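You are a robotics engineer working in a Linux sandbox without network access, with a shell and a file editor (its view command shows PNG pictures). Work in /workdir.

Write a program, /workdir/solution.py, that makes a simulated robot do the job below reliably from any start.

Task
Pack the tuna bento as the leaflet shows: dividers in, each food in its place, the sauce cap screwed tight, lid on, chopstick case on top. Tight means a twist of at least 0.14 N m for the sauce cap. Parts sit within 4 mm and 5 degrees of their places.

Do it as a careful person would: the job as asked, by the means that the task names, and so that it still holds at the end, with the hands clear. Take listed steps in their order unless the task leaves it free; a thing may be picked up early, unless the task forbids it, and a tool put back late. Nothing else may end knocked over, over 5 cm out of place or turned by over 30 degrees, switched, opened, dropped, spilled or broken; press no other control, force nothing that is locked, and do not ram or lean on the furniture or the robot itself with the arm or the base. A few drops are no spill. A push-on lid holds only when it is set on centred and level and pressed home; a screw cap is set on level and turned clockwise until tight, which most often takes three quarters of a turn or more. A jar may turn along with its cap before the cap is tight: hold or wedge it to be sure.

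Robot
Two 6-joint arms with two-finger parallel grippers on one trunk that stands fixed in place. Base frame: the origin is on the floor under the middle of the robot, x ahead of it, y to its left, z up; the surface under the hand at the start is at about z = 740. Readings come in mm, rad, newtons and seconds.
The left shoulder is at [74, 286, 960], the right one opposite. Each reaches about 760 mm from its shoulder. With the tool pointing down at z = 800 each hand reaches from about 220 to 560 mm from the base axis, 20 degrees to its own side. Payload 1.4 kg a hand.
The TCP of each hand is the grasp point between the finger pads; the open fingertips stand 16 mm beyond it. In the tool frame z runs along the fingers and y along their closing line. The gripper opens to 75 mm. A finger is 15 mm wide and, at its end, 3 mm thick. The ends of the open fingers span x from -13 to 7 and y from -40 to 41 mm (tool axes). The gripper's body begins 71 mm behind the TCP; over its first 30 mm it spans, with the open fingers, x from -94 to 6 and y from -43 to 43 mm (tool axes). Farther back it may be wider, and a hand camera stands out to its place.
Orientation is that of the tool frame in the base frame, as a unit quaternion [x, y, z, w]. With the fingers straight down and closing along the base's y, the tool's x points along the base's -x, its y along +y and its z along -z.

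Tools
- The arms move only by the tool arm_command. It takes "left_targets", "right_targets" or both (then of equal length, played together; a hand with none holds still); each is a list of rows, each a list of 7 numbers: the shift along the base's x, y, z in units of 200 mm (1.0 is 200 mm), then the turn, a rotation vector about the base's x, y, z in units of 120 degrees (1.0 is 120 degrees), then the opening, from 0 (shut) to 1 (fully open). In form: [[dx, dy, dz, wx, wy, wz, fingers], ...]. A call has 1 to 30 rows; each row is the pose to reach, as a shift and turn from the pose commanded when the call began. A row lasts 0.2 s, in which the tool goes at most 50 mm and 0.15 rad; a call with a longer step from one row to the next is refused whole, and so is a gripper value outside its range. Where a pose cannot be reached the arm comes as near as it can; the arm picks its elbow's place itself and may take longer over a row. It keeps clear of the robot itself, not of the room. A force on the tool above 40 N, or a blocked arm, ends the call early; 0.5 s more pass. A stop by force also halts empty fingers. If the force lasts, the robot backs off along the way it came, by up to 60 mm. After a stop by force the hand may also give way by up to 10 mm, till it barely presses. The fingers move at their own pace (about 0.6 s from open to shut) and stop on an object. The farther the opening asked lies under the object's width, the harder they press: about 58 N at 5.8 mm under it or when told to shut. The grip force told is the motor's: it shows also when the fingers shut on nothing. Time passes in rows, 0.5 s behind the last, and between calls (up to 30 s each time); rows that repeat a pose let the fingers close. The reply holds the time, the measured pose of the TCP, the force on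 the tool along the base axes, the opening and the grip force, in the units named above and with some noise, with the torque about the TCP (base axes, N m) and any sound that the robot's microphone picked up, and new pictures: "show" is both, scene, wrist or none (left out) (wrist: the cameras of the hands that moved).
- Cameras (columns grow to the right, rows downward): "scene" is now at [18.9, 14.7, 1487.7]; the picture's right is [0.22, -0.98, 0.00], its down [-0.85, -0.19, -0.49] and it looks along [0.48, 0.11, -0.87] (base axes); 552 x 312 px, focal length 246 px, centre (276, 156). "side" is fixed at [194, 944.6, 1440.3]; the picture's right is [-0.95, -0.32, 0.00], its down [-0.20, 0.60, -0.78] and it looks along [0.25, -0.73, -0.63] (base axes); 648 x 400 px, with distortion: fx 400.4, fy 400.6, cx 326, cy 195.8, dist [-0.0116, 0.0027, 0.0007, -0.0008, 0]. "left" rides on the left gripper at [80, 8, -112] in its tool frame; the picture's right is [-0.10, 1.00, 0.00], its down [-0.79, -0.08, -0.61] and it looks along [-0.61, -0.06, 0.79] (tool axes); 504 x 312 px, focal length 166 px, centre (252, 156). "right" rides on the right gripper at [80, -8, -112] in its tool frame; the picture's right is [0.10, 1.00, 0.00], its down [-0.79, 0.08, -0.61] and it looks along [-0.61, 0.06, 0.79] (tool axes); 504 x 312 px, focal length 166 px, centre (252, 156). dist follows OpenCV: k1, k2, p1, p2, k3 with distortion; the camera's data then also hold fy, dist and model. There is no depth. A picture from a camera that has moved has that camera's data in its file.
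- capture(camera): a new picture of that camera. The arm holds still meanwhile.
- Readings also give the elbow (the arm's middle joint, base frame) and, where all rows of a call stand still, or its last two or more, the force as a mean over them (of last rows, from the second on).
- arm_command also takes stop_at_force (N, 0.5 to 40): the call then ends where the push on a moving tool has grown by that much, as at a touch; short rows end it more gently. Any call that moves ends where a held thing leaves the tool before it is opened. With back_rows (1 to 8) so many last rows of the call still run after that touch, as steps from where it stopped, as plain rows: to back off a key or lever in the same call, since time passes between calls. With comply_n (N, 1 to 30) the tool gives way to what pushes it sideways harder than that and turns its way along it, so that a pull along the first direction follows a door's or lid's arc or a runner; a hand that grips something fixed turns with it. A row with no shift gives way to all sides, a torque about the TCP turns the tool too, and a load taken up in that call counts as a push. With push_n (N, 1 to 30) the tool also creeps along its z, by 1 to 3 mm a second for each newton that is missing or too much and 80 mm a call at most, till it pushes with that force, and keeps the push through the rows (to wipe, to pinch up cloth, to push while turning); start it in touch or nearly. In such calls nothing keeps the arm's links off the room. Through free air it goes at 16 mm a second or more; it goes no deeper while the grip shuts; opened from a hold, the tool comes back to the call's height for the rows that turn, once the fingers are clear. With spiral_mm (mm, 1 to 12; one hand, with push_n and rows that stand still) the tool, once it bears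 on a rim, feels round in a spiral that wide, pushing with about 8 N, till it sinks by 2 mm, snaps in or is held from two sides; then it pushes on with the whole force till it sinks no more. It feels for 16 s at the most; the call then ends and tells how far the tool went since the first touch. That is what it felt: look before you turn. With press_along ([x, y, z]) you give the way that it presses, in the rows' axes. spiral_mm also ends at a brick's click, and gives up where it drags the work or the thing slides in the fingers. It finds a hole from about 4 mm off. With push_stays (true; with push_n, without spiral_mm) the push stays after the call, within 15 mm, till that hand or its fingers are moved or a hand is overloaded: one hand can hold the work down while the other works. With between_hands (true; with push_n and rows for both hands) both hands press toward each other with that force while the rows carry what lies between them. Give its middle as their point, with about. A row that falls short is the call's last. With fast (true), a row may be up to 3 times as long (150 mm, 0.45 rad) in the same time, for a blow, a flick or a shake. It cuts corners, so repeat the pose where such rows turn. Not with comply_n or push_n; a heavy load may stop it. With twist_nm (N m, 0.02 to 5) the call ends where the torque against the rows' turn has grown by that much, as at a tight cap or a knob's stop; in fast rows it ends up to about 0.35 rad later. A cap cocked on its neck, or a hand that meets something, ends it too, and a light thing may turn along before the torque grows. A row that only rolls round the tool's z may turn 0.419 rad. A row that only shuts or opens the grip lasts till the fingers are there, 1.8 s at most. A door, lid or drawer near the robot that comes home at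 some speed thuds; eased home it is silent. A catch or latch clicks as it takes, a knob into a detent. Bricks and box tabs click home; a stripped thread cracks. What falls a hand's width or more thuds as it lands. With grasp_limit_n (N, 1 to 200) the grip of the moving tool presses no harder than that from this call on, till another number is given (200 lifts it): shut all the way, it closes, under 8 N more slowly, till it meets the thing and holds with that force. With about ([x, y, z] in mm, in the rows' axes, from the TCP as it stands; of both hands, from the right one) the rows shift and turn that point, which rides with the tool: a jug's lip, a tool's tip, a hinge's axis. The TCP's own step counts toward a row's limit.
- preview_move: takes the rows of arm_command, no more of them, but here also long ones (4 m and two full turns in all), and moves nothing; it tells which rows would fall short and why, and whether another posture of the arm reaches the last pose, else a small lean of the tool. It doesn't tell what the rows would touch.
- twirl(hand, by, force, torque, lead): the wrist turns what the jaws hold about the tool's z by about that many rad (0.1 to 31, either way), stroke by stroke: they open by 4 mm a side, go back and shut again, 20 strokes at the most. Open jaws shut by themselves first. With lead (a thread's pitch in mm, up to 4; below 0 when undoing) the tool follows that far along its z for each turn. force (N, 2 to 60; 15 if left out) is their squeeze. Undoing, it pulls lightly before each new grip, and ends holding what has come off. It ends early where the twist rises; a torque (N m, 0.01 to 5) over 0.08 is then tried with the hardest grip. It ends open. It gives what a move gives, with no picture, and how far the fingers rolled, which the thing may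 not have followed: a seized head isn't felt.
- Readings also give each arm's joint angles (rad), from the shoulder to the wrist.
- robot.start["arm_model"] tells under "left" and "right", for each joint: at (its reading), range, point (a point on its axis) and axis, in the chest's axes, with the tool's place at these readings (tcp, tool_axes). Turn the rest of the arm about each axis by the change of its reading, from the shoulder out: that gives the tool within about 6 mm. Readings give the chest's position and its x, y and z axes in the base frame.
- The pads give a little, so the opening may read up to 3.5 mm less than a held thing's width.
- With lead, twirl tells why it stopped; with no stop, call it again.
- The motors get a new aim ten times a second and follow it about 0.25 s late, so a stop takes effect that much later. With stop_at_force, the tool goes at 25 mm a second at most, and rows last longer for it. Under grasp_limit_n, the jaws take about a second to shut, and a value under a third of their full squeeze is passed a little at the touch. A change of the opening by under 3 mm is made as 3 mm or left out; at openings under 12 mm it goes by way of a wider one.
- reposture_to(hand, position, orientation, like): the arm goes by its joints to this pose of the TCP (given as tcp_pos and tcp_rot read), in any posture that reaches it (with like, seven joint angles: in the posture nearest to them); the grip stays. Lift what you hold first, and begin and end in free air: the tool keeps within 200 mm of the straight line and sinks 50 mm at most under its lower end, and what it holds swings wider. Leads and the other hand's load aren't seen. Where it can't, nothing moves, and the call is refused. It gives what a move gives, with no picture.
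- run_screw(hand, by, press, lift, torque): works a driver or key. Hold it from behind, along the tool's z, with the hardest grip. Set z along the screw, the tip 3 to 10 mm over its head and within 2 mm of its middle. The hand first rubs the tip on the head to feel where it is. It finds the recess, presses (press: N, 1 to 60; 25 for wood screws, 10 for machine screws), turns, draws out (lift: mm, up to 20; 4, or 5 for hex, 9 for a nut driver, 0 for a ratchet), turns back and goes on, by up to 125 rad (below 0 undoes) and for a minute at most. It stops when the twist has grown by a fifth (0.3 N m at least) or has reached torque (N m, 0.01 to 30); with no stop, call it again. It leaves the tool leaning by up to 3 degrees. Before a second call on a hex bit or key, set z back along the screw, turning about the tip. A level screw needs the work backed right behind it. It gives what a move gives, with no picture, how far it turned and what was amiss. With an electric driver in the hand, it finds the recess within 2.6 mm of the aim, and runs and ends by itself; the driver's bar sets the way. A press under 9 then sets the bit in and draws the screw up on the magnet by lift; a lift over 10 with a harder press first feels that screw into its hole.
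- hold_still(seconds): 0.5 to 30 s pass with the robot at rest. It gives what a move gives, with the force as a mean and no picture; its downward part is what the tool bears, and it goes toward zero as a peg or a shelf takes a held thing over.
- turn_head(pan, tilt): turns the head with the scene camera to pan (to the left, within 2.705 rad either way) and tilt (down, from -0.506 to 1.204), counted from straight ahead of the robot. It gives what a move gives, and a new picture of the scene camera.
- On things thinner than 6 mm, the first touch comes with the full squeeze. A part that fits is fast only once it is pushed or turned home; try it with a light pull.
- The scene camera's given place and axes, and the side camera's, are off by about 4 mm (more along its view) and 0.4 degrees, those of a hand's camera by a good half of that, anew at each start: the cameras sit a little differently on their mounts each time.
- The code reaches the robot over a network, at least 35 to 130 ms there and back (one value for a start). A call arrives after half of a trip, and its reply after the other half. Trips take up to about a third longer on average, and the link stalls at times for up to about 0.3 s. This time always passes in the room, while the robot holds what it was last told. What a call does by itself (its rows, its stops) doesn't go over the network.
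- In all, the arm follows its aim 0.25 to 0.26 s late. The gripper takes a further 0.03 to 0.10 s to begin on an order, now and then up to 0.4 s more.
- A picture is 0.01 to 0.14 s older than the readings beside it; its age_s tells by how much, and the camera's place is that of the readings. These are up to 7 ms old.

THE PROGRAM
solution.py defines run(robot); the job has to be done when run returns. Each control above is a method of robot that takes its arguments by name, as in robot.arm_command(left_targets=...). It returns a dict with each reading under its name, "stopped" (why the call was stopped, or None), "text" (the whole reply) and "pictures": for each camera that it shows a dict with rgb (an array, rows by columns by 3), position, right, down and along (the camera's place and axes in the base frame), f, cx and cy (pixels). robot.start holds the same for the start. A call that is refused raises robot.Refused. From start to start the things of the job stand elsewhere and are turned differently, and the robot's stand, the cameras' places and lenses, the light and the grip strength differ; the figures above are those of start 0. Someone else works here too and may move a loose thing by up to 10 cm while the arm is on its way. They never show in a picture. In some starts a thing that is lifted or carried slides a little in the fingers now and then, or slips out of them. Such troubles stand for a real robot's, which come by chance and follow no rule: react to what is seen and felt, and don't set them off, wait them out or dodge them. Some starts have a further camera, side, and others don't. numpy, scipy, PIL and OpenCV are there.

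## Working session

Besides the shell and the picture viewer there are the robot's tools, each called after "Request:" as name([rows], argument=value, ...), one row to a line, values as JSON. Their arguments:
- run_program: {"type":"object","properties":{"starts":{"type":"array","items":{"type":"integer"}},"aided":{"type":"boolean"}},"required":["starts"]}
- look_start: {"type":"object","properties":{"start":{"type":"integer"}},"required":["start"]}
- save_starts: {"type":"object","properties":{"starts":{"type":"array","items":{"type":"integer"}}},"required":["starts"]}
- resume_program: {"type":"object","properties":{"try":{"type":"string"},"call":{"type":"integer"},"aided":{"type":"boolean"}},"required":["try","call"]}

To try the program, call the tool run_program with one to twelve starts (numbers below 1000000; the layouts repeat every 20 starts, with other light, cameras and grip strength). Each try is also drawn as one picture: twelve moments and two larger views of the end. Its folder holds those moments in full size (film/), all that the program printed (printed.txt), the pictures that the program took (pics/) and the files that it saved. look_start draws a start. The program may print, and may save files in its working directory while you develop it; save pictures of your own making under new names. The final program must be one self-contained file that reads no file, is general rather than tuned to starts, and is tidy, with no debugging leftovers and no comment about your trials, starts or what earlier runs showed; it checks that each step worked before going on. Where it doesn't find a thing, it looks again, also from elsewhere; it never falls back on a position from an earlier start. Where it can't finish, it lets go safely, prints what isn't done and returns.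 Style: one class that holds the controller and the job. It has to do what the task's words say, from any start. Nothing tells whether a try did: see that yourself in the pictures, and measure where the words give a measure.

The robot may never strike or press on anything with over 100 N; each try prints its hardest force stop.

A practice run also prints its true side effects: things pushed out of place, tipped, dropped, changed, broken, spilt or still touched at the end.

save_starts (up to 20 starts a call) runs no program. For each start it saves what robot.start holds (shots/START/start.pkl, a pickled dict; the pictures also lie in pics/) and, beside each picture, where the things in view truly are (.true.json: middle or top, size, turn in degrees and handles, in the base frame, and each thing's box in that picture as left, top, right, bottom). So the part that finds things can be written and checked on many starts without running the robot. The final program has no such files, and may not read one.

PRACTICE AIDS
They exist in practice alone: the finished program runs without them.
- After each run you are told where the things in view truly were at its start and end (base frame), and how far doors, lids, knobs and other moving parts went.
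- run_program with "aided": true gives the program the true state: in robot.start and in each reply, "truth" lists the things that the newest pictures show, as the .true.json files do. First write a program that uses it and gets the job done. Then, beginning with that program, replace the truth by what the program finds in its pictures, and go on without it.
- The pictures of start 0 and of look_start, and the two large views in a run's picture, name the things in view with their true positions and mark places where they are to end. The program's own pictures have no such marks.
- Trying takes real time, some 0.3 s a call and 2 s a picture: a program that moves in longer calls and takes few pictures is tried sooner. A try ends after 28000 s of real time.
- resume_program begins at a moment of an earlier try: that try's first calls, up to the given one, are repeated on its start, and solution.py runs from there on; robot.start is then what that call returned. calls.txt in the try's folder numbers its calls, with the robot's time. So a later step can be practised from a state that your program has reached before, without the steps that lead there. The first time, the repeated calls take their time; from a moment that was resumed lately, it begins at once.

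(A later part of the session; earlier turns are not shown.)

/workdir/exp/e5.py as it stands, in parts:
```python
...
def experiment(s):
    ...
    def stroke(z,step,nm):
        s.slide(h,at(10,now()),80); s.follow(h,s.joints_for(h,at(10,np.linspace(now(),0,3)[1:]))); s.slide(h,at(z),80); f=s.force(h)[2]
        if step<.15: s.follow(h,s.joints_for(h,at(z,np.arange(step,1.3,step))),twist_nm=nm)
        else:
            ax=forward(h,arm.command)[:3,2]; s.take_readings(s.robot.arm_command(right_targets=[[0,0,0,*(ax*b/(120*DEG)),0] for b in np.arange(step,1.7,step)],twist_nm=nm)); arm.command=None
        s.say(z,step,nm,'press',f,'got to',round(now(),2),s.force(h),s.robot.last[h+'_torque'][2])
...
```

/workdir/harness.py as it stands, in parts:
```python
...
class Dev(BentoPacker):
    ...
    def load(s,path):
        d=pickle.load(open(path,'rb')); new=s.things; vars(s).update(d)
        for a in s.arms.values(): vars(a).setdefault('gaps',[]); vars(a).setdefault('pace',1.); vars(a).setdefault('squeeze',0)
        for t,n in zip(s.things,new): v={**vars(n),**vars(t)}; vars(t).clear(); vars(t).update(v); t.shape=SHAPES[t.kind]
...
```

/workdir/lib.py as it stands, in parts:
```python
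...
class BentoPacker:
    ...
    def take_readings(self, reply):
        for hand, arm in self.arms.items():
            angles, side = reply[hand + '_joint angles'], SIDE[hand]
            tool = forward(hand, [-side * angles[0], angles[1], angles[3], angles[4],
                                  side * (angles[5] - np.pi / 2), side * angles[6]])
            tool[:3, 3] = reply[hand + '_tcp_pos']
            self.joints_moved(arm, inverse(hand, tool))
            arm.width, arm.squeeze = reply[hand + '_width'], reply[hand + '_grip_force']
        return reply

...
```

```bash
cd /workdir; cat > tmp/c1.py <<'E'
import pickle,sys,numpy as np
np.set_printoptions(precision=2,suppress=True,linewidth=200)
r=sys.argv[1].replace('_','_start'); a,b=int(sys.argv[2]),int(sys.argv[3])
C=[]
with open(f'/workdir/runs/{r}/calls.pkl','rb') as f:
    while True:
        try: C.append(pickle.load(f))
        except EOFError: break
print(len(C), type(C[0]), C[0].keys() if hasattr(C[0],'keys') else len(C[0]))
E
python tmp/c1.py 051_486 388 392; sed -n 1,200p harness.py | cut -c1-220
```

```text
621 <class 'tuple'> 4

# ======== dev harness
import sys, pickle, time, traceback
np.set_printoptions(precision=1, suppress=True, linewidth=170)
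NAME={'closed box':'box','bento box':'box','seared tuna slice':'tuna','omelette slice':'omelette','cucumber roll':'roll','bento lid':'lid'}
U=np.array([1,1,1,1/DEG,1/DEG,1/DEG])
def tpose(t): return shift(*t['centre'])@turn(2,t['yaw']*DEG)
class Tap:
    def __init__(s,robot): s._r=robot; s.start=robot.start; s.Refused=robot.Refused; s.n=0; s.t=robot.start.get('t',0); s.last=dict(robot.start); s.f=open('calls.pkl','wb'); s.packer=None; MOCK or pickle.dump((0,'start',
    drop=None
    def dropped(s,kw):
        h,at,kind=s.drop; s.drop=None; rows=kw[h+'_targets']; k=min(max(int((at-s.t)/.2),0),27); w=min((s.last[h+'_width']+12)/75,1)
        s._r.arm_command(**{h+'_targets':rows[:k]+[rows[min(k+j,len(rows)-1)][:6]+[w] for j in range(3)]}); s.n+=1
        r=dict(s._r.arm_command(**{h+'_targets':[[0]*7]*5},show='both')); r['stopped']='forced drop'
        print(f'[{s.n}] FORCED DROP',kind,h,r[h+'_tcp_pos'],[(t['centre'],t['yaw'],t['tilt']) for t in r.get('truth',[]) if NAME.get(t['name'],t['name'])==kind]); return r
    def __getattr__(s,name):
        def call(**kw):
            s.n+=1
            try: r=s.dropped(kw) if name=='arm_command' and s.drop and s.drop[0]+'_targets' in kw and not {'push_n','twist_nm'}&set(kw) and s.t+.2*len(kw[s.drop[0]+'_targets'])>s.drop[1] else getattr(s._r,name)(**kw)
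            except s.Refused as e: print(f'[{s.n}] REFUSED',name,str(e)[:200]); raise
            s.last.update({k:v for k,v in r.items() if k!='pictures'}); s.t=r.get('t',s.t); s.pics=r.get('pictures')
            odd={k:v for k,v in r.items() if 'out of reach' in k or 'sound' in k or 'hear' in k or (k=='stopped' and v)}
            if 'push_n' in kw: odd=r['text'].split('chest')[-1][-400:]
            if odd: print(f'[{s.n}] t={s.t}',name,str(odd)[:400])
            pickle.dump((s.n,name,kw,{k:v for k,v in r.items() if k not in('pictures','truth')}),s.f); s.f.flush()
            return r
        return call
class Dev(BentoPacker):
    def __init__(s,robot):
        s.obs=open('obs.pkl','wb'); s.quiet=False; s.t0=time.time(); super().__init__(Tap(robot))
    def say(s,*a): print(f'[{s.robot.n}] t={s.robot.t:.0f}',*a)
    def truth(s,kind): return [t for t in s.robot.last.get('truth',[]) if NAME.get(t['name'],t['name'])==kind]
    def of(s,kind): return [t for t in s.things if t.kind==kind]
    def from_truth(s):
        for kind in set(KINDS):
            for th,t in zip(s.of(kind),sorted(s.truth(kind),key=lambda t:-t['centre'][0])):
                P=tpose(t); flat=t['tilt']==0; s.assume(th,P,s.spread(th,P,4,.6 if flat else 3,.005 if flat else .03 if t['tilt']<5 else .3,.03))
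        s.set_room(shift(*s.of('long divider')[0].pose[:3,3]))
    def view_of(s,camera,picture):
        v=super().view_of(camera,picture); v.n=s.robot.n; v.camera=camera; v.width=s.arms[camera].width if camera in s.arms else 0; v.gains=np.median(s.gains.get(camera,[np.ones(3)])[-9:],0); return v
    def observe(s,view,thing,*a,**k):
        rows=np.r_[:78,thing.rows]; M0,J=s.expect(view,thing); cov=J@s.cov[np.ix_(rows,rows)]@J.T; blocks=s.blocks(s.camera(view),[thing])
        ok=super().observe(view,thing,*a,**k); M1,_=s.expect(view,thing)
        pickle.dump(dict(n=view.n,hand=view.hand,width=view.width,gains=view.gains,kind=thing.kind,held=thing.holder,stats=s.stats[:2],M0=M0,M1=M1,cov=cov,ok=ok,blocks=blocks,cam=s.camera(view)),s.obs); s.obs.flush()
        if not(s.quiet and ok): s.say(' see',thing.kind,thing.holder or '',untwist(inv(M0)@M1)*U if ok else 'FAILED %.2f %.2f'%s.stats[:2])
        return ok
    def layout(s):
        T=pickle.load(open('/workdir/tmp/truths.pkl','rb')); box=lambda L:np.array([t['centre'] for t in L if t['name']=='bento box'][0])
        return min(range(20),key=lambda n:norm(box(T[n])-box(s.robot.start['truth'])))
    def force(s,hand='left'): return np.array(s.robot.last.get(hand+'_mean force',s.robot.last[hand+'_ft_force']))
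    def save(s,name):
        pickle.dump({k:v for k,v in vars(s).items() if k not in('robot','obs','t0')},open(name+'.state','wb')); s.say('state saved',name); open(name+'.stamp','w').write(repr((s.robot.t,list(s.robot.last['left_tcp_pos']))
    def load(s,path):
        d=pickle.load(open(path,'rb')); new=s.things; vars(s).update(d)
        for a in s.arms.values(): vars(a).setdefault('gaps',[]); vars(a).setdefault('pace',1.); vars(a).setdefault('squeeze',0)
        for t,n in zip(s.things,new): v={**vars(n),**vars(t)}; vars(t).clear(); vars(t).update(v); t.shape=SHAPES[t.kind]
    def hold_pot(s):
        s.fingers('right',0,grasp_limit_n=30); s.say(' HOLD POT',s.arms['right'].width); return super().hold_pot()
    def drag_box(s): s.say('DRAG',s.where(s.box)[:3,3],s.box_cost,s.box_costs(s.where(s.box)[None])); super().drag_box(); s.say(' dragged',s.where(s.box)[:3,3],s.box_cost)
    def take(s,th,way):
        if th.holder!=way.hand:
            g=way.grip; T=s.where(th)@g.pose; a=untwist(inv(g.pose)@g.held)[3:]/DEG
            s.say('PICK',th.kind,way.hand,s.where(th)[:3,3],'tilt %.0f tool tilt %.0f askew %.0f open %.0f/%.0f cost %.1f/%.1f'%(tilt_of(s.where(th))/DEG,tilt_of(T@FLIP)/DEG,norm(a),g.opening,g.width,getattr(g,'cost',0),
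        return super().take(th,way)
    def raise_fallen(s,th): s.say('FALLEN',th.kind,th.holder,s.where(th)[:3,3],s.where(th)[:3,1],s.where(th)[:3,2],s.where(s.box)[:3,3]); return super().raise_fallen(th)
    def true_off(s,th):
        T=s.truth(th.kind); B=s.truth('box')
        if not T or not B or th.place is None: return ''
        B=tpose(B[0]); B=B@turn(2,np.pi*(B[:3,0]@s.where(s.box)[:3,0]<0)); t=min(T,key=lambda t:norm(t['centre']-(B@th.place)[:3,3])); d=inv(th.place)@inv(B)@tpose(t)
        return 'true %s yaw %.0f tilt %.0f'%(d[:3,3].round(0),wrap(yaw_of(d),np.pi)/DEG*bool(th.shape.period),t['tilt'])
    def inspect(s,things):
        for th in things:
            super().inspect([th]); d=inv(th.place)@th.pose
            s.say('SITS' if s.sits(th) else 'OFF',th.kind,d[:3,3],'yaw %.1f tilt %.1f'%(wrap(yaw_of(d),np.pi)/DEG*bool(th.shape.period),tilt_of(d)/DEG),'doubt'*bool(th.doubtful),s.true_off(th))
    def grasp(s,h,th,g):
        m=s.miss(h,s.where(th)@g.pose)*U
        try: super().grasp(h,th,g); s.robot.drop=VICTIM(s,h,th)
        finally: s.say(' grasp miss',m,'width',s.arms[h].width,'force',s.robot.last.get(h+'_grip_force'))
    def release(s,h,goal,holder,sw):
        th=s.held(h); s.robot.drop=None
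        if holder: s.say(' release',untwist(inv(s.frame(holder)@goal)@s.where(th))*U,'width',s.arms[h].width,s.true_off(th))
        return super().release(h,goal,holder,sw)
    def gauge(s,b,g,w): s.say(' GAUGE',b.kind,'%.1f'%(s.arms[b.holder].width+.25*s.arms[b.holder].squeeze),g.width,[t['tilt'] for t in sorted(s.truth(b.kind),key=lambda t:norm(t['centre']-s.where(b)[:3,3]))[:1]]); super(
    def offsets(s,th,goal):
        h=super().offsets(th,goal); s.say(' height %.1f'%h[:,2].max(),untwist(inv(s.where(s.box)@goal)@s.where(th))*U,s.force()); return h
    def back_off(s):
        s.setbacks=getattr(s,'setbacks',0)+1; s.say('setback',s.setbacks)
        if s.setbacks>LIMIT: raise KeyError('too many setbacks')
        super().back_off()
    def table_views(s,count):
        s.sweeps=getattr(s,'sweeps',0)+1; s.say('table views')
        if s.sweeps>LIMIT+1: raise KeyError('too many sweeps')
        return super().table_views(count)
    def look_for(s,th,p,r):
        s.merits=[]; n=s.robot.n; ok=super().look_for(th,p,r); s.say(' look for',th.kind,p[:3,3],r,'from',n,'%.2f'%ok,'' if th.pose is None else 'tilt %.0f'%(tilt_of(s.where(th))/DEG)); return ok
    def sees_pot(s,goal):
        ok=super().sees_pot(goal); s.say(' SEES POT',ok,s.pot.pose[:3,3],'%.2f %.2f'%s.stats[:2]); return ok
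    def turn_down(s,arc):
        th=s.held('left'); rel=lambda:(inv(s.where(s.box))@s.where(th))[:3,3]-arc[0,:3,3]; old=s.approach; out=[rel()]
        def approach(*a): old(*a); out.append(rel()); out.append('F%.0f'%s.force()[2])
        s.approach=approach
        try: super().turn_down(arc)
        finally: del s.approach; s.say(' TURN',th.kind,len(arc),*out)
    def noted(s,thing,each,found):
        if not s.quiet: s.say(' noted',thing.kind,each.pose[:3,3],'tilt %.0f share %.2f outline %.2f merit %.0f'%(tilt_of(each.pose)/DEG,each.share,each.outline,each.merit))
    def error(s,th):
        T=[t for t in s.robot.last.get('truth',[]) if NAME.get(t['name'],t['name'])==th.kind] or [t for t in s.robot.start.get('truth',[]) if NAME.get(t['name'],t['name'])==th.kind]
        if th.pose is None: return th.kind+' MISSING'
        if not T: return ''
        P=s.where(th); t=min(T,key=lambda t:norm(t['centre']-P[:3,3])); d=P[:3,3]-t['centre']; tl=tilt_of(P)/DEG; dy=abs(wrap(yaw_of(P)-t['yaw']*DEG,np.pi))/DEG*bool(th.shape.period)
        return f"{th.kind} off {norm(d[:2]):.0f} dz {d[2]:.0f} tilt {tl:.0f}/{t['tilt']:.0f} yaw {dy:.0f}" if norm(d[:2])>20 or abs(tl-t['tilt'])>8 or(dy>8 and tl<45) else ''
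MOCK=False; LIMIT=9
def VICTIM(s,h,th): return None
def phases(s):
    def pack(*kinds): return lambda:[s.pack(k) for k in kinds]
    return dict(survey=s.survey,box=lambda:s.attempt('box',s.place_box),dividers=pack('long divider','short divider'),fan=lambda:s.attempt('fan',s.face_fan),
        tuna=pack('tuna'),omelette=pack('omelette'),rice=pack('rice ball'),cups=pack('ginger cup','bean cup'),rolls=pack('roll'),pot=pack('pot'),
        cap=lambda:s.attempt('cap',s.seal_pot),check=lambda:s.attempt('check',s.check_over),lid=pack('lid'),case=pack('case'))
def go(s,*names):
    for name in names or phases(s):
        s.say('=====',name); s.setbacks=s.sweeps=0; phases(s)[name](); s.save(name); s.done=name
def resume(s):
    import glob
    for f in sorted(glob.glob('/workdir/runs/*/*.stamp'))[::-1]:
        t,p=eval(open(f).read())
        if s.robot.start['t']>0 and abs(t-s.robot.start['t'])<.35 and norm(np.subtract(p,s.robot.start['left_tcp_pos']))<2:
            s.load(f[:-5]+'state'); s.quiet=True; s.say('loaded',f); N=list(phases(s)); name=f.split('/')[-1][:-6]
            return N[N.index(name)+1:] if name in N else N
    return list(phases(s))
def run(robot):
    import contextlib
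    s=Dev(robot); s.done=''; err=''
    with open('log.txt','w',buffering=1) as f, contextlib.redirect_stdout(sys.stdout if MOCK else f):
        try: experiment(s)
        except Exception: print(traceback.format_exc()); err=traceback.format_exc().splitlines()[-1]
    s.say('done',s.done,err,'real',round(time.time()-s.t0),'cpu',round(time.process_time()))
```

```bash
cd /workdir; cat > tmp/c1.py <<'E'
"""c1.py RUN_S a b : calls"""
import pickle,sys,numpy as np
np.set_printoptions(precision=2,suppress=True,linewidth=200)
r=sys.argv[1].replace('_','_start'); a,b=int(sys.argv[2]),int(sys.argv[3])
C=[]
with open(f'/workdir/runs/{r}/calls.pkl','rb') as f:
    while True:
        try: C.append(pickle.load(f))
        except EOFError: break
for n,name,kw,rep in C:
    if a<=n<=b and name!='capture':
        h='right' if 'right_targets' in kw or kw.get('hand')=='right' else 'left'
        rows=np.array(kw.get(h+'_targets',[[0]*7]))
        print(n,name[:6],h,len(rows),(rows[-1,:3]*200).round(),'op',round(rows[-1,6]*75),'tcp',rep[h+'_tcp_pos'],'w',rep[h+'_width'],'F',rep[h+'_ft_force'],'q',np.array(rep[h+'_joint angles'])[[0,1,3,4,5,6]],rep.get('stopped') or '')
E
python tmp/c1.py 051_486 385 395; cat src/05_arm.py
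```

```text
385 arm_co left 3 [-8.  3.  2.] op 0 tcp [496.6, 454.9, 785.6] w 42.2 F [3.9, 1.2, -3.0] q [-0.26  1.12  0.89  1.3   1.53 -1.53] 
386 arm_co left 3 [ 4.  2. -0.] op 0 tcp [497.0, 455.3, 785.6] w 42.2 F [9.0, 1.9, -1.9] q [-0.26  1.12  0.9   1.29  1.53 -1.53] 
387 arm_co left 3 [ 1.  0. -0.] op 0 tcp [497.5, 455.8, 785.5] w 42.2 F [6.1, 1.6, -2.1] q [-0.26  1.12  0.9   1.29  1.53 -1.53] 
388 arm_co left 1 [ 0. -2. -3.] op 0 tcp [497.7, 455.9, 785.6] w 42.2 F [1.5, -0.2, -1.3] q [-0.26  1.12  0.89  1.3   1.53 -1.53] 
390 arm_co left 3 [0. 0. 0.] op 56 tcp [497.5, 456.0, 785.8] w 56.2 F [-1.6, -1.3, -1.2] q [-0.26  1.12  0.89  1.3   1.53 -1.53] 
391 arm_co left 14 [ -5. -46.  78.] op 75 tcp [485.9, 408.5, 838.7] w 62.9 F [2.6, 0.0, -7.4] q [-0.06  0.83  1.29  1.12  1.82 -1.55] 
393 arm_co left 8 [-77.  57.  33.] op 75 tcp [419.4, 457.9, 883.8] w 62.9 F [6.1, 0.9, -5.6] q [-0.18  0.48  1.69  1.01  1.87 -1.86] 
395 arm_co left 10 [  -2. -184.  105.] op 75 tcp [417.7, 287.4, 986.2] w 63.1 F [1.0, 0.3, -8.2] q [ 0.24  0.32  1.47  1.39  1.75 -1.65] 
# ---------------------------------------------------------------- the arm

SIDE = {'left': 1, 'right': -1}
JOINT_LOW = np.array([-2.0, -1.3, 0.45, -1.47, -1.4, -1.99])
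JOINT_HIGH = np.array([2.0, 1.9, 2.9, 1.49, 1.4, 1.99])
JOINT_SINK = np.array([0, 5, 3.5, 0, 0, 0]) / 1e3
FLIP = np.diag([-1.0, 1, -1, 1])
CAMERA_MOUNT = {'left': twist([79.5, 8.0, -111.5, -0.4964, -0.5476, 1.6019]),
                'right': twist([79.5, -7.7, -112.0, -0.5334, -0.4840, 1.4158])}


def links(hand, q):
    """Poses of shoulder, elbow, pitch joint, wrist and tool."""
    q = np.moveaxis(np.asarray(q), -1, 0)
    shoulder = shift(60, 300 * SIDE[hand], 960) @ turn(2, q[0]) @ shift(20)
    elbow = shoulder @ turn(1, q[1]) @ shift(z=264)
    pitch = elbow @ turn(1, q[2] - np.pi / 2) @ shift(245, 0, 60)
    wrist = pitch @ turn(1, q[3] - np.pi / 2) @ shift(z=-74)
    tool = wrist @ turn(0, q[4]) @ turn(2, q[5]) @ FLIP @ shift(44, 0, 166.3)
    return shoulder, elbow, pitch, wrist, tool


def forward(hand, q):
    return links(hand, q)[-1]


def inverse(hand, tool):
    """Joint angles for a tool pose; one that is too far gives an elbow angle below its range."""
    wrist = shift(-60, -300 * SIDE[hand], -960) @ tool @ shift(-44, 0, -166.3) @ FLIP
    pan = np.arctan2(wrist[..., 1, 3], wrist[..., 0, 3])
    m = turn(2, -pan) @ wrist
    pitch = np.arctan2(m[..., 0, 2], m[..., 2, 2])
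    out, up = m[..., 0, 3] - 20 + 74 * np.sin(pitch), m[..., 2, 3] + 74 * np.cos(pitch)
    span, upper, fore = np.hypot(out, up), 264.0, np.hypot(245, 60)
    lift = np.arctan2(out, up) - np.arccos(np.clip((upper**2 + span**2 - fore**2) / (2 * upper * span), -1, 1))
    bend = np.arccos(np.clip((span**2 - upper**2 - fore**2) / (2 * upper * fore), -1, 1)) + np.arctan2(60, 245)
    return np.stack([pan, lift, bend, pitch + np.pi - lift - bend, -np.arcsin(np.clip(m[..., 1, 2], -1, 1)),
                     np.arctan2(m[..., 1, 0], m[..., 1, 1])], -1)


def joint_margin(q):
    return np.minimum(q - JOINT_LOW, JOINT_HIGH - q).min(-1)


def stretch(q):
    """The cost of a nearly straight elbow, which lets the arm shake."""
    return np.interp(q[..., 2], [0.52, 0.6, 0.68, 0.9], [8, 2.2, 0.6, 0])


def gravity_load(hand, q):
    """Torque of the arm's own weight on each joint, N m."""
    shoulder, elbow, pitch, _, tool = links(hand, q)
    base = inv(shoulder)
    elbow, pitch, gripper = base @ elbow, base @ pitch, base @ tool @ shift(-34, 0, -116)
    at_pitch = 0.0108 * (gripper - pitch)[..., 0, 3]
    at_elbow = at_pitch + 0.02 * (pitch - elbow)[..., 0, 3]
    none = 0 * at_pitch
    return np.stack([none, at_elbow + 0.032 * elbow[..., 0, 3], at_elbow, at_pitch,
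                     -0.0108 * gripper[..., 1, 3], none], -1)


def friction_lag(hand, q):
    """How far each joint comes to rest behind its command."""
    return (np.array([6.5, 6, 7.5, 12.5, 13.5, 12.7]) + np.array([0, 2, 1.3, 0, 0, 0]) * abs(gravity_load(hand, q))) / 1e3


# An arm's errors, six numbers each: joint offset, sag per N m, play, wander, camera mount, arm base.
ERROR_MEAN = DEG * np.array([[0] * 6, [0, 0.03, 0, 0.4, 0.05, 0], [0.16, 0.07, 0.04, 0.04, 0.09, 0.08],
                             [0] * 6, [0] * 6, [0] * 6]).ravel()
ERROR_SPREAD = np.r_[DEG * np.array([1.2, 1.8, 1.8, 2.8, 2.2, 2.5, 0, 0.08, 0.15, 0.3, 0.4, 0]),
                     DEG * np.array([0.05] * 6 + [0.1, 0.12, 0.14, 0.2, 0.2, 0.2]),
                     [1.6, 1.3, 2.0], [0.25 * DEG] * 3, [2.5, 2.5, 2.0], [0.35 * DEG] * 3]
WANDER = slice(18, 24)


def true_tool(hand, q, slack, errors):
    """The tool's pose at these readings; slack tells at which end of its play each joint stands."""
    offset, sag, play, wander, _, base = np.moveaxis(errors.reshape(errors.shape[:-1] + (6, 6)), -2, 0)
    load = gravity_load(hand, q)
    droop = sag * load + np.array([0, 0, 0, 0.08, 0.08, 0]) * DEG * np.tanh(load / 0.08)
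    foot = shift(60, 300 * SIDE[hand], 900)
    return foot @ twist(base) @ inv(foot) @ forward(hand, q + offset + droop - play * slack + wander)


def true_mount(hand, errors):
    return CAMERA_MOUNT[hand] @ twist(errors[..., 24:30])


def finger_points(opening, step, hull=True):
    """Points on the edges of both fingers, in the tool's frame.  They look hollowed, but touch like their hull."""
    height = np.r_[np.arange(0, 48, step), 48, 60, 73, 87]
    front = np.interp(height, *([0, 87], [-8, -78]) if hull else ([0, 8, 16, 29, 43, 87], [-8, -11, -14, -22, -35, -78]))
    thick = np.interp(height, *([0, 87], [3, 20]) if hull else ([0, 12, 43, 87], [3, 3.7, 10, 21]))
    rear, half = np.interp(height, [0, 8, 16], [4, 6, 7]), opening / 2 + 0 * height
    lines = [(front, half), (front, half + (thick if hull else 3)), ((front + rear) / 2, half + thick),
             (rear, half + thick), (rear, half)]
    one = np.vstack([np.c_[x, y, 16 - height] for x, y in lines])
    return np.stack([one, one * [1, -1, 1]])


BODY_POINTS = np.vstack([np.c_[tuple(grid(np.linspace(-94, 6, 6), np.linspace(-46, 46, 5), [-71, -101]))],
                         np.c_[tuple(grid([-84, -44, -4], [-40, 0, 40], [-140, -180, -220]))],
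                         np.c_[tuple(grid([30, 55, 75], [-22, 0, 22], [-104, -150]))],
                         [(x, y, z) for x, z in ((92, -105), (104, -120), (104, -150)) for y in (-22, 0, 22)]])
```

```bash
cd /workdir; cat src/00_head.py src/18_grips.py; cat tmp/ed.py
```

```text
"""Packs the tuna bento as its leaflet shows.

The left arm assembles; the right arm hands it the things that lie beyond its reach.  The arms' readings
are a few degrees off, so one Kalman filter estimates their errors together with the places of all things,
from the edges of known shapes in the hand cameras' pictures.  Lengths are in mm, angles in rad.
"""
from contextlib import suppress
from itertools import islice
from types import SimpleNamespace

import cv2
import numpy as np
from numpy.linalg import inv, norm
from scipy.spatial.transform import Rotation

DEG = np.pi / 180
TABLE_Z, BOARD_Z = 740.0, 750.0
BOARD_HALF = np.array([161.4, 441, 5])


# ---------------------------------------------------------------- rigid poses (4 x 4, any leading axes)

def shift(x=0.0, y=0.0, z=0.0):
    out = np.zeros(np.broadcast(x, y, z).shape + (4, 4)) + np.eye(4)
    out[..., 0, 3], out[..., 1, 3], out[..., 2, 3] = x, y, z
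    return out


def turn(axis, angle):
    a, b = (axis + 1) % 3, (axis + 2) % 3
    out = np.zeros(np.shape(angle) + (4, 4)) + np.eye(4)
    out[..., a, a] = out[..., b, b] = np.cos(angle)
    out[..., b, a], out[..., a, b] = np.sin(angle), -np.sin(angle)
    return out


def twist(step):
    """The pose for a shift and a rotation vector."""
    step = np.array(step, float)
    out = shift(step[..., 0], step[..., 1], step[..., 2])
    spin = Rotation.from_rotvec(step[..., 3:].reshape(-1, 3))
    out[..., :3, :3] = spin.as_matrix().reshape(step.shape[:-1] + (3, 3))
    return out


def untwist(pose):
    spin = Rotation.from_matrix(pose[..., :3, :3].reshape(-1, 3, 3)).as_rotvec()
    return np.concatenate([pose[..., :3, 3], spin.reshape(pose.shape[:-2] + (3,))], -1)


def carry(pose, points):
    return points @ np.swapaxes(pose[..., :3, :3], -1, -2) + pose[..., None, :3, 3]


def unit(vectors):
    return vectors / (norm(vectors, axis=-1, keepdims=True) + 1e-9)


def yaw_of(pose):
    return np.arctan2(pose[..., 1, 0] - pose[..., 0, 1], pose[..., 0, 0] + pose[..., 1, 1])


def tilt_of(pose):
    return np.arccos(np.clip(pose[..., 2, 2], -1, 1))


def wrap(angle, period=2 * np.pi):
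    return (angle + period / 2) % period - period / 2


def grid(*axes):
    """All combinations of the axes' values, one flat array for each axis."""
    return [values.ravel() for values in np.meshgrid(*axes, indexing='ij')]


# ---------------------------------------------------------------- grips and places

HOVER = 55.0
FINE = np.array([1.0, 1.0, 1.5, 0.02, 0.02, 0.02])
PITCHES = np.array([-45, -35, -25, -16, -8, 0, 8, 16, 25, 33, 40, 45, 48]) * DEG
# Where things are taken if not across their middle: x, y, z, the hand's heading, width, depth of the tips, cost.
HANDLES = {
    'box': [(0, y, 20, heading, 4.6, 16, 0) for y in (-85.8, 85.8) for heading in (0, 180)]
    + [(x, y, 20, heading, 4.6, 16, 0.8) for x in (-121.5, 121.5) for y in (-25, 25) for heading in (90, 270)],
    'divided box': [(0, y, 20, heading, 4.6, 16, 0) for y in (-85.8, 85.8) for heading in (0, 180)],
    'long divider': [(34, 0, 13, 180, 5, 16, 0), (-34, 0, 13, 0, 5, 16, 0)],
    'short divider': [(x, 0, 13, heading, 5, 16, 0.5 * ((x > 0) == (heading == 0)))
                      for x in (-24, 24) for heading in (0, 180)],
    'lid': [(0, 0, 5, heading, 33, 3.5, 0) for heading in (0, 180)]
    + [(0, y, 5, heading, 3.6, 3.5, 3) for y in (-14.7, 14.7) for heading in (0, 180)],
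    'case': [(side * x, 0, 0, heading, 22, 4, cost) for side, heading in ((1, 0), (-1, 180))
             for x, cost in ((0, 0), (60, 0.5), (85, 1.4), (-60, 1.7), (-85, 2.4))],
    'closed pot': [(0, 0, 12, heading, 38.8, 3.5, 0) for heading in range(0, 360, 15)],
}
SQUEEZE = {'box': 58, 'divided box': 58, 'long divider': 58, 'short divider': 58, 'lid': 30, 'case': 25, 'pot': 15,
           'cap': 45, 'closed pot': 30}
SOFT_SQUEEZE = 1.2
CAPPED = ('cap', 'closed pot')
# Things that look the same on their side, and the width below which they lie so between the pads.
NARROW = {'rice ball': 29.85, 'omelette': 24.0}
# The leaflet's places: x to the right and y to the back for someone who faces the gold fan, and the turn.
PLACES = {'long divider': [(0, 0, 0)], 'short divider': [(-40.2, 0, 90), (40.2, 0, 90)],
          'tuna': [(-24.5, 43, 0), (24.5, 43, 0), (0, 43, 0)], 'omelette': [(64, 43, 0), (98, 43, 0)],
          'rice ball': [(-99, 43, 0), (-63, 43, 0)], 'ginger cup': [(18.75, -43, 0)], 'bean cup': [(-18.75, -43, 0)],
          'roll': [(-99, -43, 0), (-63, -43, 0)], 'pot': [(81, -43, 0)], 'lid': [(0, 0, 0)], 'case': [(0, 0, 0)]}
# The left arm's joint angles at which it shows the pot to the right hand, and the twist that it gives the cap.
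SHOWING, TIGHT = np.array([-0.35, 0.52, 1.7, 0.15, -0.55, 0]), 0.2


def resting_frame(shape, pose):
    """The turn, in a thing's own frame, whose z is the axis that points most nearly up."""
    up = pose[2, :3]
    if abs(up[2]) > norm(up[:2]):
        return turn(1, np.pi * (up[2] < 0))
    heading = np.arctan2(up[1], up[0])
    return turn(2, np.round(heading / (np.pi / 2)) * np.pi / 2 if shape.period else heading) @ turn(1, np.pi / 2)


def levelled(shape, pose):
    """The pose set level on the side that is lowest, with the middle at z = 0, and the middle's height over that side."""
    rest = resting_frame(shape, pose)
    level = shift(*pose[:2, 3]) @ turn(2, yaw_of(pose @ rest)) @ inv(rest)
    return level, abs(level[2, :3]) @ shape.half if shape.period else shape.half[2 * int(abs(level[2, 2]) > 0.5)]


def handles(kind, pose):
    """Where a thing that lies like this can be taken: poses in its frame whose y is the closing line, and for
    each the width, the depth of the fingertips, the cost, and how far along and up the grip may be shifted."""
    shape = SHAPES[kind]
    rest = resting_frame(shape, pose) if shape.small else np.eye(4)
    half = abs(rest[:3, :3].T) @ shape.half if shape.period else np.roll(shape.half, int(abs(rest[2, 2]) < 0.5))
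    circular = not shape.period and abs(rest[2, 2]) > 0.5
    if fallen(kind, pose):
        rest = inv(pose) @ shift(*pose[:3, 3]) @ turn(2, yaw_of(pose))
        width, low = abs(pose[2, 1:3]) @ [34, 5], -17 * abs(pose[2, 2])
        rows = [(x, 0, max(low + x * pose[2, 0], BOARD_Z + 2.3 - pose[2, 3]), 180 * (x < 0), width, 1, 0, 0, 0)
                for x in np.outer([-1, 1], [25, 62, half[0] - 22, half[0] - 9]).ravel()]
    elif kind in HANDLES and (shape.period or circular):
        rows = [row + (0, 0) for row in HANDLES[kind]]
    else:
        deepest = max(half[2] - 4.5, 3)
        rows = [(0, 0, 0, heading, 2 * half[int(heading % 180 == 0)], depth, 0.1 * (deepest - depth),
                 max(half[int(heading % 180 > 0)] - 9, 0) * (not circular), 0.3 * half[2])
                for heading in range(0, 360, 15 if circular else 90) for depth in {deepest, 3, 0.5}]
    x, y, z, heading, *figures = np.array(rows).T
    return rest @ shift(x, y, z) @ turn(2, heading * DEG), np.array(figures).T


def grip_poses(anchors, figures, draws):
    """The tool's poses for grips at these handles, the same once the pads have set the thing straight between
    them, and their costs.  A draw is pitch, skew, incline and the shares of the shifts along and up."""
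    (_, depth, cost, along, rise), (pitch, skew, incline, *shares) = figures.T, draws.T
    corner = (7 * abs(np.sin(pitch)) - depth * (1 - np.cos(pitch))).clip(0) * (rise == 0)
    along, rise = along * shares[0], rise * shares[1]
    anchors, hand = anchors @ shift(along, 0, rise + corner), turn(1, pitch) @ FLIP @ shift(2.5, 0, depth - 16)
    return (anchors @ turn(2, skew) @ turn(0, incline) @ hand, anchors @ turn(0, incline / 2 * (rise > 0)) @ hand,
            cost + 1.2 * abs(pitch) + 4 * abs(skew) + 4 * abs(incline) + 0.15 * rise
            + np.interp(abs(along), [0, 8, 16], [0, 0.5, 4.5]))


def backed(tools, distance):
    """The tool's poses drawn upward by this distance, in the plane of its fingers."""
    way = unit([0, 0, 1] - tools[..., :3, 1] * tools[..., 2:3, 1]) * np.asarray(distance)[..., None]
    return shift(*np.moveaxis(way, -1, 0)) @ tools



def either_way(poses, costs):
    """The goals for a large thing that may have these poses or be turned end for end."""
    return lambda grip: (np.r_[poses, poses @ turn(2, np.pi)], np.r_[costs, costs])

import os; os.chdir('/workdir')
def sub(path, old, new):
    s=open(path).read(); assert old in s, (path, old[:60]); open(path,'w').write(s.replace(old,new,1))
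def between(path, a, b, new):
    s=open(path).read(); i=s.index(a); j=s.index(b,i) if b else len(s); open(path,'w').write(s[:i]+new+s[j:])
```

```bash
cd /workdir; cat src/27_find.py src/17_match.py
```

```text
    # ------------------------------------------------------------ finding

    def in_box(self, points):
        if self.box.pose is None or self.box.holder:
            return np.zeros(points.shape[:-1], bool)
        local = (points[..., :2] - self.box.pose[:2, 3]) @ self.box.pose[:2, :2]
        return (abs(local) < self.box.shape.half[:2]).all(-1)

    def box_level(self):
        """The height at which things rest within the box's outline: on its floor, or on its lid."""
        return BOARD_Z + 27.5 + (FLOOR_Z if self.box.shape.lined else LID_Z - 1)

    def beyond_board(self, points):
        """How far these points lie outside the board's edge."""
        local = (points[..., :2] - self.board[:2, 3]) @ self.board[:2, :2]
        return (abs(local) - BOARD_HALF[:2]).max(-1)

    def outward(self, point):
        return unit(self.beyond_board(point + np.eye(3)) - self.beyond_board(point))

    def resting(self, thing, pose, height):
        """The ways in which the thing may rest at about this place and turn: poses, each with its covariance."""
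        sideways, yaw = 4 + thing.shape.half.max() / 30, min(0.2, 5 / thing.shape.half.max())
        at = lambda level: shift(z=level + height - pose[2, 3]) @ pose
        flat = lambda level, up, tilt: (at(level), self.spread(thing, pose, sideways, up, tilt, yaw))
        if self.board is None:
            return [flat(BOARD_Z, 3, 0.025)]
        if thing is not self.box and self.in_box(pose[:3, 3]):
            floor = self.box_level()
            return [flat(floor, 0.5, 0.01), flat(floor + 6, 5, 0.3), flat(floor + 24, 8, 0.3)]
        beyond = self.beyond_board(pose[:3, 3])
        if not thing.shape.small:
            corners = self.beyond_board(carry(pose, corner_points(thing.shape, 50)))
            if corners.max() < 0 or corners.min() > 10:
                return [flat(BOARD_Z if beyond < 0 else TABLE_Z, 0.5, 0.003)]
            return [flat(BOARD_Z - 1 if beyond < 0 else TABLE_Z + 3, 2, 0.025)]
        outward = self.outward(pose[:3, 3])
        reach = (corner_points(thing.shape) @ pose[:3, :3].T @ outward).max()
        ways = [flat(BOARD_Z, 0.7, 0.01)] * bool(beyond < 8) + [flat(TABLE_Z, 0.7, 0.01)] * bool(beyond > reach - 8)
        edge, axis = shift(*(pose[:3, 3] - beyond * outward)[:2], BOARD_Z), np.cross([0, 0, 1], outward)
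        for spans in ((1.25, 1.12), (1.65, 1.4)) * bool(-2 < beyond < reach + 16):
            leaning, steeper = (edge @ twist(np.r_[0, 0, 0, np.arcsin(min(10 / (span * reach), 0.8)) * axis])
                                @ shift(*(span - 1) * reach * outward - pose[:3, 3] + [0, 0, height]) @ pose
                                for span in spans)
            step = untwist(inv(leaning) @ steeper)
            ways.append((leaning, self.spread(thing, leaning, 3.5, 1, 0.02, yaw) + np.outer(step, step)))
        return ways

    def variants(self, thing, pose, count):
        """The ways in which the thing may rest at about this pose, on any of its sides, lying in so many directions."""
        heading = np.arctan2(-pose[0, 1], pose[1, 1]) if thing.shape.small else yaw_of(pose)
        place, ways = shift(*pose[:2, 3]) @ turn(2, heading), []
        for way, (rest, height) in enumerate(resting_turns(thing.kind, thing.tumbled)):
            if not way or thing.tumbled or self.beyond_board(pose[:3, 3]) > 0:
                directions = 1 if abs(rest[2, 0]) < 0.5 else 2 if thing.shape.period else count
                for yaw in np.arange(directions) * 2 * np.pi / directions:
                    ways += self.resting(thing, place @ turn(2, yaw) @ rest, height)[:2 if way else None]
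        return ways

    def rated(self, sights, thing, pose, cov):
        """The best pose near this one, with how much the views that show it best speak for it."""
        def clarity(view, to_camera, _):
            points = carry(to_camera @ pose, thing.shape.points[::8])
            return np.mean(look_up(view, project(view, points))[1] * (points[:, 2] > 30))**3 / norm(points.mean(0))

        fits, weights, shape = [], np.array([clarity(*sight) for sight in sights]), looks(thing.kind, pose)
        for k in np.argsort(-weights)[:min(3, (weights > 0.3 * weights.max()).sum())]:
            view, to_camera, blocks = sights[k]
            seen, area, share = search(view, shape, to_camera @ pose, cov, blocks, self.rng)
            fits.append((weights[k], area, share, outline_share(view, shape, seen, blocks), inv(to_camera) @ seen))
        if not fits:
            return SimpleNamespace(outline=0)
        weights, *figures, poses = (np.array(column) for column in zip(*fits))
        area, share, outline = np.average(figures, 1, weights)
        pose = poses[np.argmax(weights * figures[2] * figures[1])]
        return SimpleNamespace(kind=thing.kind, pose=pose, cov=cov, share=share, outline=outline,
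                               merit=area * share * outline * (0.8 if tilt_of(pose) > 1 else 1))

    def candidates(self, views, thing, region, count):
        """Where in the region (least x and y, greatest x and y) a thing of this kind may be, the likeliest first."""
        sights, found = [], []
        ground = np.stack(np.meshgrid(np.arange(*region[::2], CELL), np.arange(*region[1::2], CELL), BOARD_Z,
                                      indexing='ij'), -1)[:, :, 0]
        if thing.shape.small:
            ground[..., 2] += (TABLE_Z - BOARD_Z) * (self.beyond_board(ground) / 20).clip(0, 1)
        ground[self.in_box(ground), 2] = self.box_level()
        for view in views:
            camera = self.camera(view)
            into, half = blocks = self.blocks(camera, [thing])
            mask = (half[:, :2].min(1) < 50) | (not thing.shape.small)
            into, half = into[mask], half[mask]
            if self.leaflet:
                into, half = np.r_[into, [inv(self.leaflet[0]) @ camera]], np.r_[half, [self.leaflet[1]]]
            sights.append((covered(view, (into, half)), inv(camera), blocks))
        for way, (rest, height) in enumerate(resting_turns(thing.kind, thing.tumbled)):
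            top = ground + [0, 0, 2 * height - 4 if thing.shape.small else height]
            for match in matches(sights, looks(thing.kind, rest), rest, top, count):
                if not way or thing.tumbled or self.beyond_board(match[:3, 3]) > 0:
                    ways = self.variants(thing, match, 2)
                    ways += [(pose, cov + leaning(thing.shape)) for pose, cov in ways
                             if thing.tumbled and not thing.shape.small]
                    found += [self.rated(sights, thing, *each) for each in ways]
        found = [each for each in found if each.outline > 0.3 and each.share * each.outline > (0.02 if thing.shape.lined else 0.06)]
        return sorted(found, key=lambda each: -each.merit)

    def forget(self, thing):
        if thing.pose is not None:
            rolled = bool(thing.kind in NARROW and tilt_of(self.where(thing)) > 1)
            thing.heading, thing.ambiguous = self.where(thing)[:3, 2 * rolled], thing.ambiguous or rolled
        thing.ambiguous = thing.ambiguous or thing.tumbled and thing.kind in NARROW
        thing.pose, thing.holder, thing.seated = None, None, False

    def vacant(self, thing, pose):
        depth, across, _ = (inv(self.leaflet[0]) @ pose)[:3, 3] if self.leaflet else (-99, 0, 0)
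        free = distances(carry(pose, corner_points(thing.shape) * 0.5), self.solids(room=False)).min() > 0
        return free and (depth < -12 or abs(across) > 275)

    def identify(self, views, things, region):
        """Gives these things the free places that suit them best in the views; returns those that got none."""
        missing, found = list(things), []
        for thing in missing:
            self.forget(thing)
        for kind in sorted({thing.kind for thing in missing}):
            alike = [thing for thing in missing if thing.kind == kind]
            found += self.candidates(views, alike[0], region, len(alike) + 3)
        for each in sorted(found, key=lambda each: -each.merit):
            thing = next((thing for thing in missing if thing.kind == each.kind), None)
            if thing is not None and self.vacant(thing, each.pose):
                inside = thing is not self.box and self.in_box(each.pose[:3, 3])
                flip = turn(2, thing.shape.period * (each.pose[:3, 0] @ thing.heading < 0))
                axes = np.kron(np.eye(2), flip[:3, :3])
                self.assume(thing, each.pose @ flip, axes.T @ each.cov @ axes, 'box' if inside else None)
                self.noted(thing, each, found)
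                missing = [other for other in missing if other is not thing]
        return missing

    def noted(self, thing, each, found):
        pass

    def look_over(self, hand, points, heights, count):
        """Pictures that show these points from near by and from several sides."""
        self.use(hand)
        arm, views = self.arms[hand], []
        tools, shows = self.outlooks(hand, points, heights)
        eyes = (tools @ CAMERA_MOUNT[hand])[:, :3, 3]
        rays, q = points - eyes[:, None], self.joints_for(hand, tools)
        worth = shows * np.minimum(160 / norm(rays, axis=2), 1) * (-4 * unit(rays)[..., 2] - 2.5).clip(0, 1)
        rays = unit(rays)
        for _ in range(3 * count):
            gain = lambda some: worth[some].sum(1) * (1 - 0.08 * abs(q[some] - arm.q).max(1))
            best = np.argsort(-gain(np.arange(len(q))))[:40]
            if len(views) == count or not worth[best].any():
                break
            blocks = self.blocks(without=[thing for thing in self.things if thing.shape.small])
            clear = self.clearance(tools[best], self.bulk(hand, 75)) > arm.margin
            worth[best] *= clear[:, None] * ~np.array([hidden(eye, points, blocks) for eye in eyes[best]])
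            best = best[np.argmax(gain(best))]
            if worth[best].any() and self.travel(hand, q[best], 75):
                views.append(self.picture(hand))
                self.take_bearings(views[-1])
                worth *= np.where(worth[best] > 0, 0.6 * (1 - (rays * rays[best]).sum(2).clip(0)**6), 1)
            worth[best] = 0
        return views

    def take_bearings(self, view):
        """Whatever large things the view shows keep the arm's errors known."""
        for thing in self.known():
            near = norm((self.where(thing) - self.camera(view))[:3, 3]) < (650 if thing is self.box else 330)
            if near and not (thing.shape.small or thing.doubtful or thing.holder) and self.shown(view, thing) > 0.5:
                self.observe(view, thing)

    def nearer_hand(self, point):
        return 'left' if point[1] > 0 else 'right'

    def views_round(self, thing, pose, radius):
        """Pictures that show the thing if it is within this radius of the pose, and that area's bounds."""
        point, count = pose[:3, 3], 2 + (radius > 50)
        extent, low = (radius, 800) if thing.shape.small else (radius + 100, 890)
        spots = np.c_[tuple(grid(*(np.linspace(-0.7, 0.7, 4) * extent + point[k] for k in (0, 1)), [BOARD_Z + 25]))]
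        if thing in self.dividers and radius < 50:
            spots, low, count = carry(pose @ shift(z=5), corner_points(thing.shape, 60)), 825, 3
        views = self.look_over(self.nearer_hand(point), spots, (low, low + 60 + radius / 2), count)
        return views, np.r_[point[:2] - radius, point[:2] + radius]

    def look_for(self, thing, pose, radius):
        """Looks for the thing within this radius of the pose, and tells how well the pictures bear it out."""
        views, region = self.views_round(thing, pose, radius)
        ways = self.variants(thing, thing.pose, 1) if thing is self.box and thing.pose is not None else []
        if views and not self.identify(views, [thing], region):
            ways += self.variants(thing, self.where(thing), 12)
            ways += [(self.where(thing), leaning(thing.shape) / 4)] * (thing.tumbled and thing in self.dividers)
        self.examined = thing
        merit = self.choose(views, thing, ways) if views else 0
        if merit and fallen(thing.kind, self.where(thing)):
            pose = self.where(thing)
            if sum(slots_fit(view, thing.kind, inv(self.camera(view)) @ pose) for view in views) < 0:
                self.assume(thing, pose @ turn(0, np.pi), leaning(thing.shape) / 25, thing.holder)
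        return merit

    def table_views(self, count):
        """Pictures of the whole working area, and that area's bounds."""
        x, y = self.board[:2, 3]
        region = np.array([x - 210, y - 560, x + 230, y + 680])
        spots = np.c_[tuple(grid(np.arange(*region[::2], 55), np.arange(*region[1::2], 55), [BOARD_Z + 15]))]
        sides = {'left': spots[:, 1] > y - 60, 'right': spots[:, 1] < y}
        return [view for hand in SIDE for view in self.look_over(hand, spots[sides[hand]], (900, 1010), count)], region

    def likely_spots(self, thing, views, region):
        spots = []
        for each in self.candidates(views, thing, region, 6) if views else []:
            if self.vacant(thing, each.pose) and all(norm((each.pose - spot)[:3, 3]) > 25 for spot in spots):
                spots.append(each.pose)
        return spots

    def leads(self, thing):
        """Where to look for the thing, within what radius and how sure to be of it: where it was, then round about,
        then all over the table.  Wood and lacquer may pass for tuna, which therefore has to be seen better."""
        sure = 0.38 if thing.kind == 'tuna' else 0.3
        if thing.pose is not None:
            pose, slight = self.where(thing), thing.shape.small or thing in self.dividers
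            yield pose, 30 if slight else 140, sure
            if slight:
                for spot in self.likely_spots(thing, *self.views_round(thing, pose, 140))[:2]:
                    yield spot, 30, sure
        for needed in (sure, 0.3):
            for spot in self.likely_spots(thing, *self.table_views(5))[:4]:
                yield spot, 30, needed
            thing.tumbled = True

    def locate(self, thing):
        """Makes sure where an unknown or doubtful thing is."""
        if thing.holder in SIDE or thing.pose is not None and not thing.doubtful:
            return
        if any(self.held('left') is each for each in (self.box, self.lid)):
            self.unload('left')
        for pose, radius, needed in self.leads(thing):
            if self.look_for(thing, pose, radius) > needed:
                thing.doubtful = False
                return
            self.forget(thing)
        thing.ignored = True
        raise RuntimeError(f'the {thing.kind} is not to be found')

    def survey(self):
        """Finds the box and the dividers' rack from the head, learns the arms' errors there, then finds the rest."""
        for hand in SIDE:
            self.park(hand)
        rack = SimpleNamespace(kind='rack', shape=SHAPES['rack'], tumbled=False)
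        for pan, tilt in ((0.1, 1.05), (0.4, 0.95), (-0.2, 0.95), (0.1, 0.8)):
            views = [self.view_of('scene', self.robot.turn_head(pan=pan, tilt=tilt)['pictures']['scene'])]
            if not self.identify(views, [self.box], (200, -400, 800, 600)):
                racks = self.candidates(views, rack, (200, -400, 800, 600), 4)
                if racks:
                    break
        else:
            raise RuntimeError('the box and the dividers are not to be found')
        slot = shift(*racks[0].pose[:2, 3], BOARD_Z + 17) @ turn(2, wrap(yaw_of(racks[0].pose) + np.pi / 2, np.pi))
        self.set_room(slot @ shift(38))
        pose = slot @ shift(38) @ turn(2, np.pi / 2)
        head_error = np.zeros((len(self.cov), 2))
        for thing, pose, yaw in ((self.dividers[0], pose, 0.02), (self.box, self.box.pose, 0.04)):
            pose = shift(*pose[:2, 3], BOARD_Z + thing.shape.half[2]) @ turn(2, yaw_of(pose))
            self.assume(thing, pose, self.spread(thing, pose, 4, 0.5, 0.003, yaw))
            head_error[thing.rows[:3]] = 8 * pose[:2, :3].T
        self.cov += head_error @ head_error.T
        for hand in SIDE:
            self.calibrate(hand)
            self.set_room(self.dividers[0].pose @ turn(2, -np.pi / 2))
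            for divider, y in zip(self.dividers[1:], (38, 76)):
                pose = self.dividers[0].pose @ shift(y=y)
                self.assume(divider, pose, self.spread(divider, pose, 4, 0.5, 0.004, 0.015))
        views, region = self.table_views(5)
        self.set_room(self.dividers[0].pose @ turn(2, -np.pi / 2))
        self.identify(views, [self.lid, self.case], region)
        self.identify(views, [thing for thing in self.things if thing.shape.small], region)
        for thing in self.known([self.box] + self.dividers):
            thing.doubtful = self.beyond_board(thing.pose[:3, 3]) > -14 or thing is self.pot
            across = thing.pose[:3, 0] @ self.outward(thing.pose[:3, 3])
            if thing.kind == 'rice ball' and thing.doubtful and abs(across) > 0.45:
                self.assume(thing, *self.resting(thing, levelled(thing.shape, thing.pose)[0] @ turn(2, np.pi * (across < 0)), 14.5)[0])
                thing.ambiguous = True

def covered(view, blocks):
    """A copy of the view in which these blocks (camera frame) count as not seen."""
    rows, columns = view.free.shape
    v, u = grid(np.arange(2, rows, 4), np.arange(2, columns, 4))
    behind = hidden(np.zeros(3), 2e3 * np.c_[(np.c_[u, v] - view.centre) / view.f, np.ones(len(u))], blocks)
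    behind = cv2.resize(behind.reshape(rows // 4, -1).astype(np.uint8), (columns, rows))
    return SimpleNamespace(**{**vars(view), 'free': view.free * (1 - behind)})


def resting_turns(kind, tumbled):
    """The ways in which a thing may lie, upright first, each with the height of its middle.

    Things that look alike from above and below, or from all sides, have fewer ways that can be told apart.
    """
    shape = SHAPES[kind]
    x, y, z = shape.half
    ways = [(np.eye(4), z)]
    if shape.small and kind not in ('rice ball', 'omelette', 'cap'):
        ways += [(turn(1, np.pi / 2), x)] + [(turn(1, np.pi), z)] * (tumbled and kind != 'roll')
    if kind.endswith('divider') and tumbled:
        ways += [(turn(0, np.pi / 2), y)]
    return ways


def fallen(kind, pose):
    return kind.endswith('divider') and tilt_of(pose) > 0.8


def looks(kind, pose):
    """A divider that has fallen over shows a red side instead of mirroring the board."""
    return SHAPES['fallen ' + kind if fallen(kind, pose) else kind]


def leaning(shape):
    """The further covariance of a thing that has been dropped, and may lean on anything."""
    turns = np.minimum(8 / np.sqrt(shape.half @ shape.half - shape.half**2), 0.35) * [1, 1, shape.period > 0]
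    return np.diag(np.square([5, 5, 5, *turns]))


def slots_fit(view, kind, pose):
    """How much better a divider's slots show where this pose has them than along its other edge."""
    slots, edge = ([-40.2, 40.2], 1) if kind == 'long divider' else ([0], -1)
    side, slot, off, x, z = grid([edge, -edge], slots, np.arange(-5, 6), [-8, 0, 8], [5, 8, 11])
    pixels = project(view, carry(pose, np.c_[slot + off + x, 0 * x, side * z])).astype(np.float32)
    colour = cv2.remap(view.colour, *pixels.T[:, None], cv2.INTER_LINEAR).reshape(2, -1, 11, 3, 3, 3).mean(4)
    steps = norm(np.diff(colour, axis=3), axis=4).min(3).max(2)
    return (steps[0] - steps[1]) @ look_up(view, pixels)[1].reshape(2, len(slots), -1).all((0, 2))


def outline_share(view, shape, pose, blocks):
    """The share of the shape's edges that the picture shows at this pose (camera frame)."""
    _, pixels, normal, materials, crease = edge_points(view, shape, pose, blocks)
    if len(pixels) < 8:
        return 0.0
    by_contrast = np.mean(materials[:, 0] == MATERIALS.index('seared')) > 0.75
    return np.mean(find_edges(view, shape, pixels, normal, materials, crease, 2, by_contrast)[1] > 0)


def raw_side_fits(view, pose, blocks):
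    """How well the picture agrees, from 0 to 1, with which broad face of a tuna slice at this pose is the red one."""
    facing = -unit(pose[:3, 3]) @ pose[:3, 2]
    points = carry(pose, np.c_[tuple(grid(np.linspace(-7, 7, 6), np.linspace(-16, 16, 7), 8 * np.sign(facing)))])
    pixels = project(view, points).astype(np.float32)
    pixels = pixels[look_up(view, pixels)[1] & ~hidden(np.zeros(3), points, blocks)]
    if len(pixels) < 20:
        return 1.0
    rgb = cv2.remap(view.colour, *pixels.T[:, None], cv2.INTER_LINEAR)[0] @ inv(OPPONENT).T
    redness = np.quantile(colour_features(rgb.clip(0)) @ [0, 1, -1], 0.7) - 1 - 6 * abs(facing)
    return 1 - np.clip(-np.sign(facing) * redness / 4, 0, 1) * np.clip(3 * abs(facing) - 0.6, 0, 1)


def matches(sights, shape, rest, ground, count):
    """Places and yaws at which the shape's top, turned by `rest`, matches the pictures best.

    ground is a grid of points, CELL apart, at the height of that top.
    """
    cells, points = ground.shape[:2], ground.reshape(-1, 3).astype(np.float32)
    upward = (shape.normal[shape.face] @ rest[2, :3]).clip(0)
    materials = np.unique(shape.material[shape.face[upward > 0.3]])
    maps, weights = np.zeros((len(materials), len(points)), np.float32), 1e-4
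    for view, to_camera, _ in sights:
        seen = carry(to_camera.astype(np.float32), points)
        bins, free = look_up(view, project(view, seen))
        weight = free * (seen[:, 2] > 30) * (view.f / norm(seen, axis=1))**2 * (unit(seen) @ to_camera[:3, 2])**4
        maps, weights = maps + LIKENESS[materials[:, None], bins] * weight, weights + weight
    maps = ((maps - 1e-4) / weights).astype(np.float32).reshape(-1, *cells)
    maps -= np.array([cv2.GaussianBlur(each, (0, 0), 30 / CELL) for each in maps])
    reach = int(norm(shape.half) / CELL) + 1
    span = shape.period if rest[2, 2]**2 > 0.5 else 2 * np.pi
    best, best_yaw = np.full(cells, -np.inf), np.zeros(cells)
    for yaw in np.arange(0, span + 1e-3, min(0.5, 6 / shape.half.max())):
        spots = (carry(turn(2, yaw) @ rest, shape.points)[:, :2] / CELL).round().astype(int) + reach
        score = 0
        for material, likeness in zip(materials, maps):
            kernel = np.zeros((2 * reach + 1,) * 2, np.float32)
            np.add.at(kernel, tuple(spots.T), upward * (shape.material[shape.face] == material) * shape.patch)
            score = score + cv2.filter2D(likeness, -1, kernel, borderType=cv2.BORDER_CONSTANT)
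        best_yaw[score > best], best = yaw, np.maximum(best, score)
    found = []
    while len(found) < count and best.max() > 0:
        cell = np.unravel_index(best.argmax(), cells)
        found.append(shift(*ground[cell][:2]) @ turn(2, best_yaw[cell]) @ rest)
        best[norm(ground - ground[cell], axis=2) < 24] = 0
    return found
```

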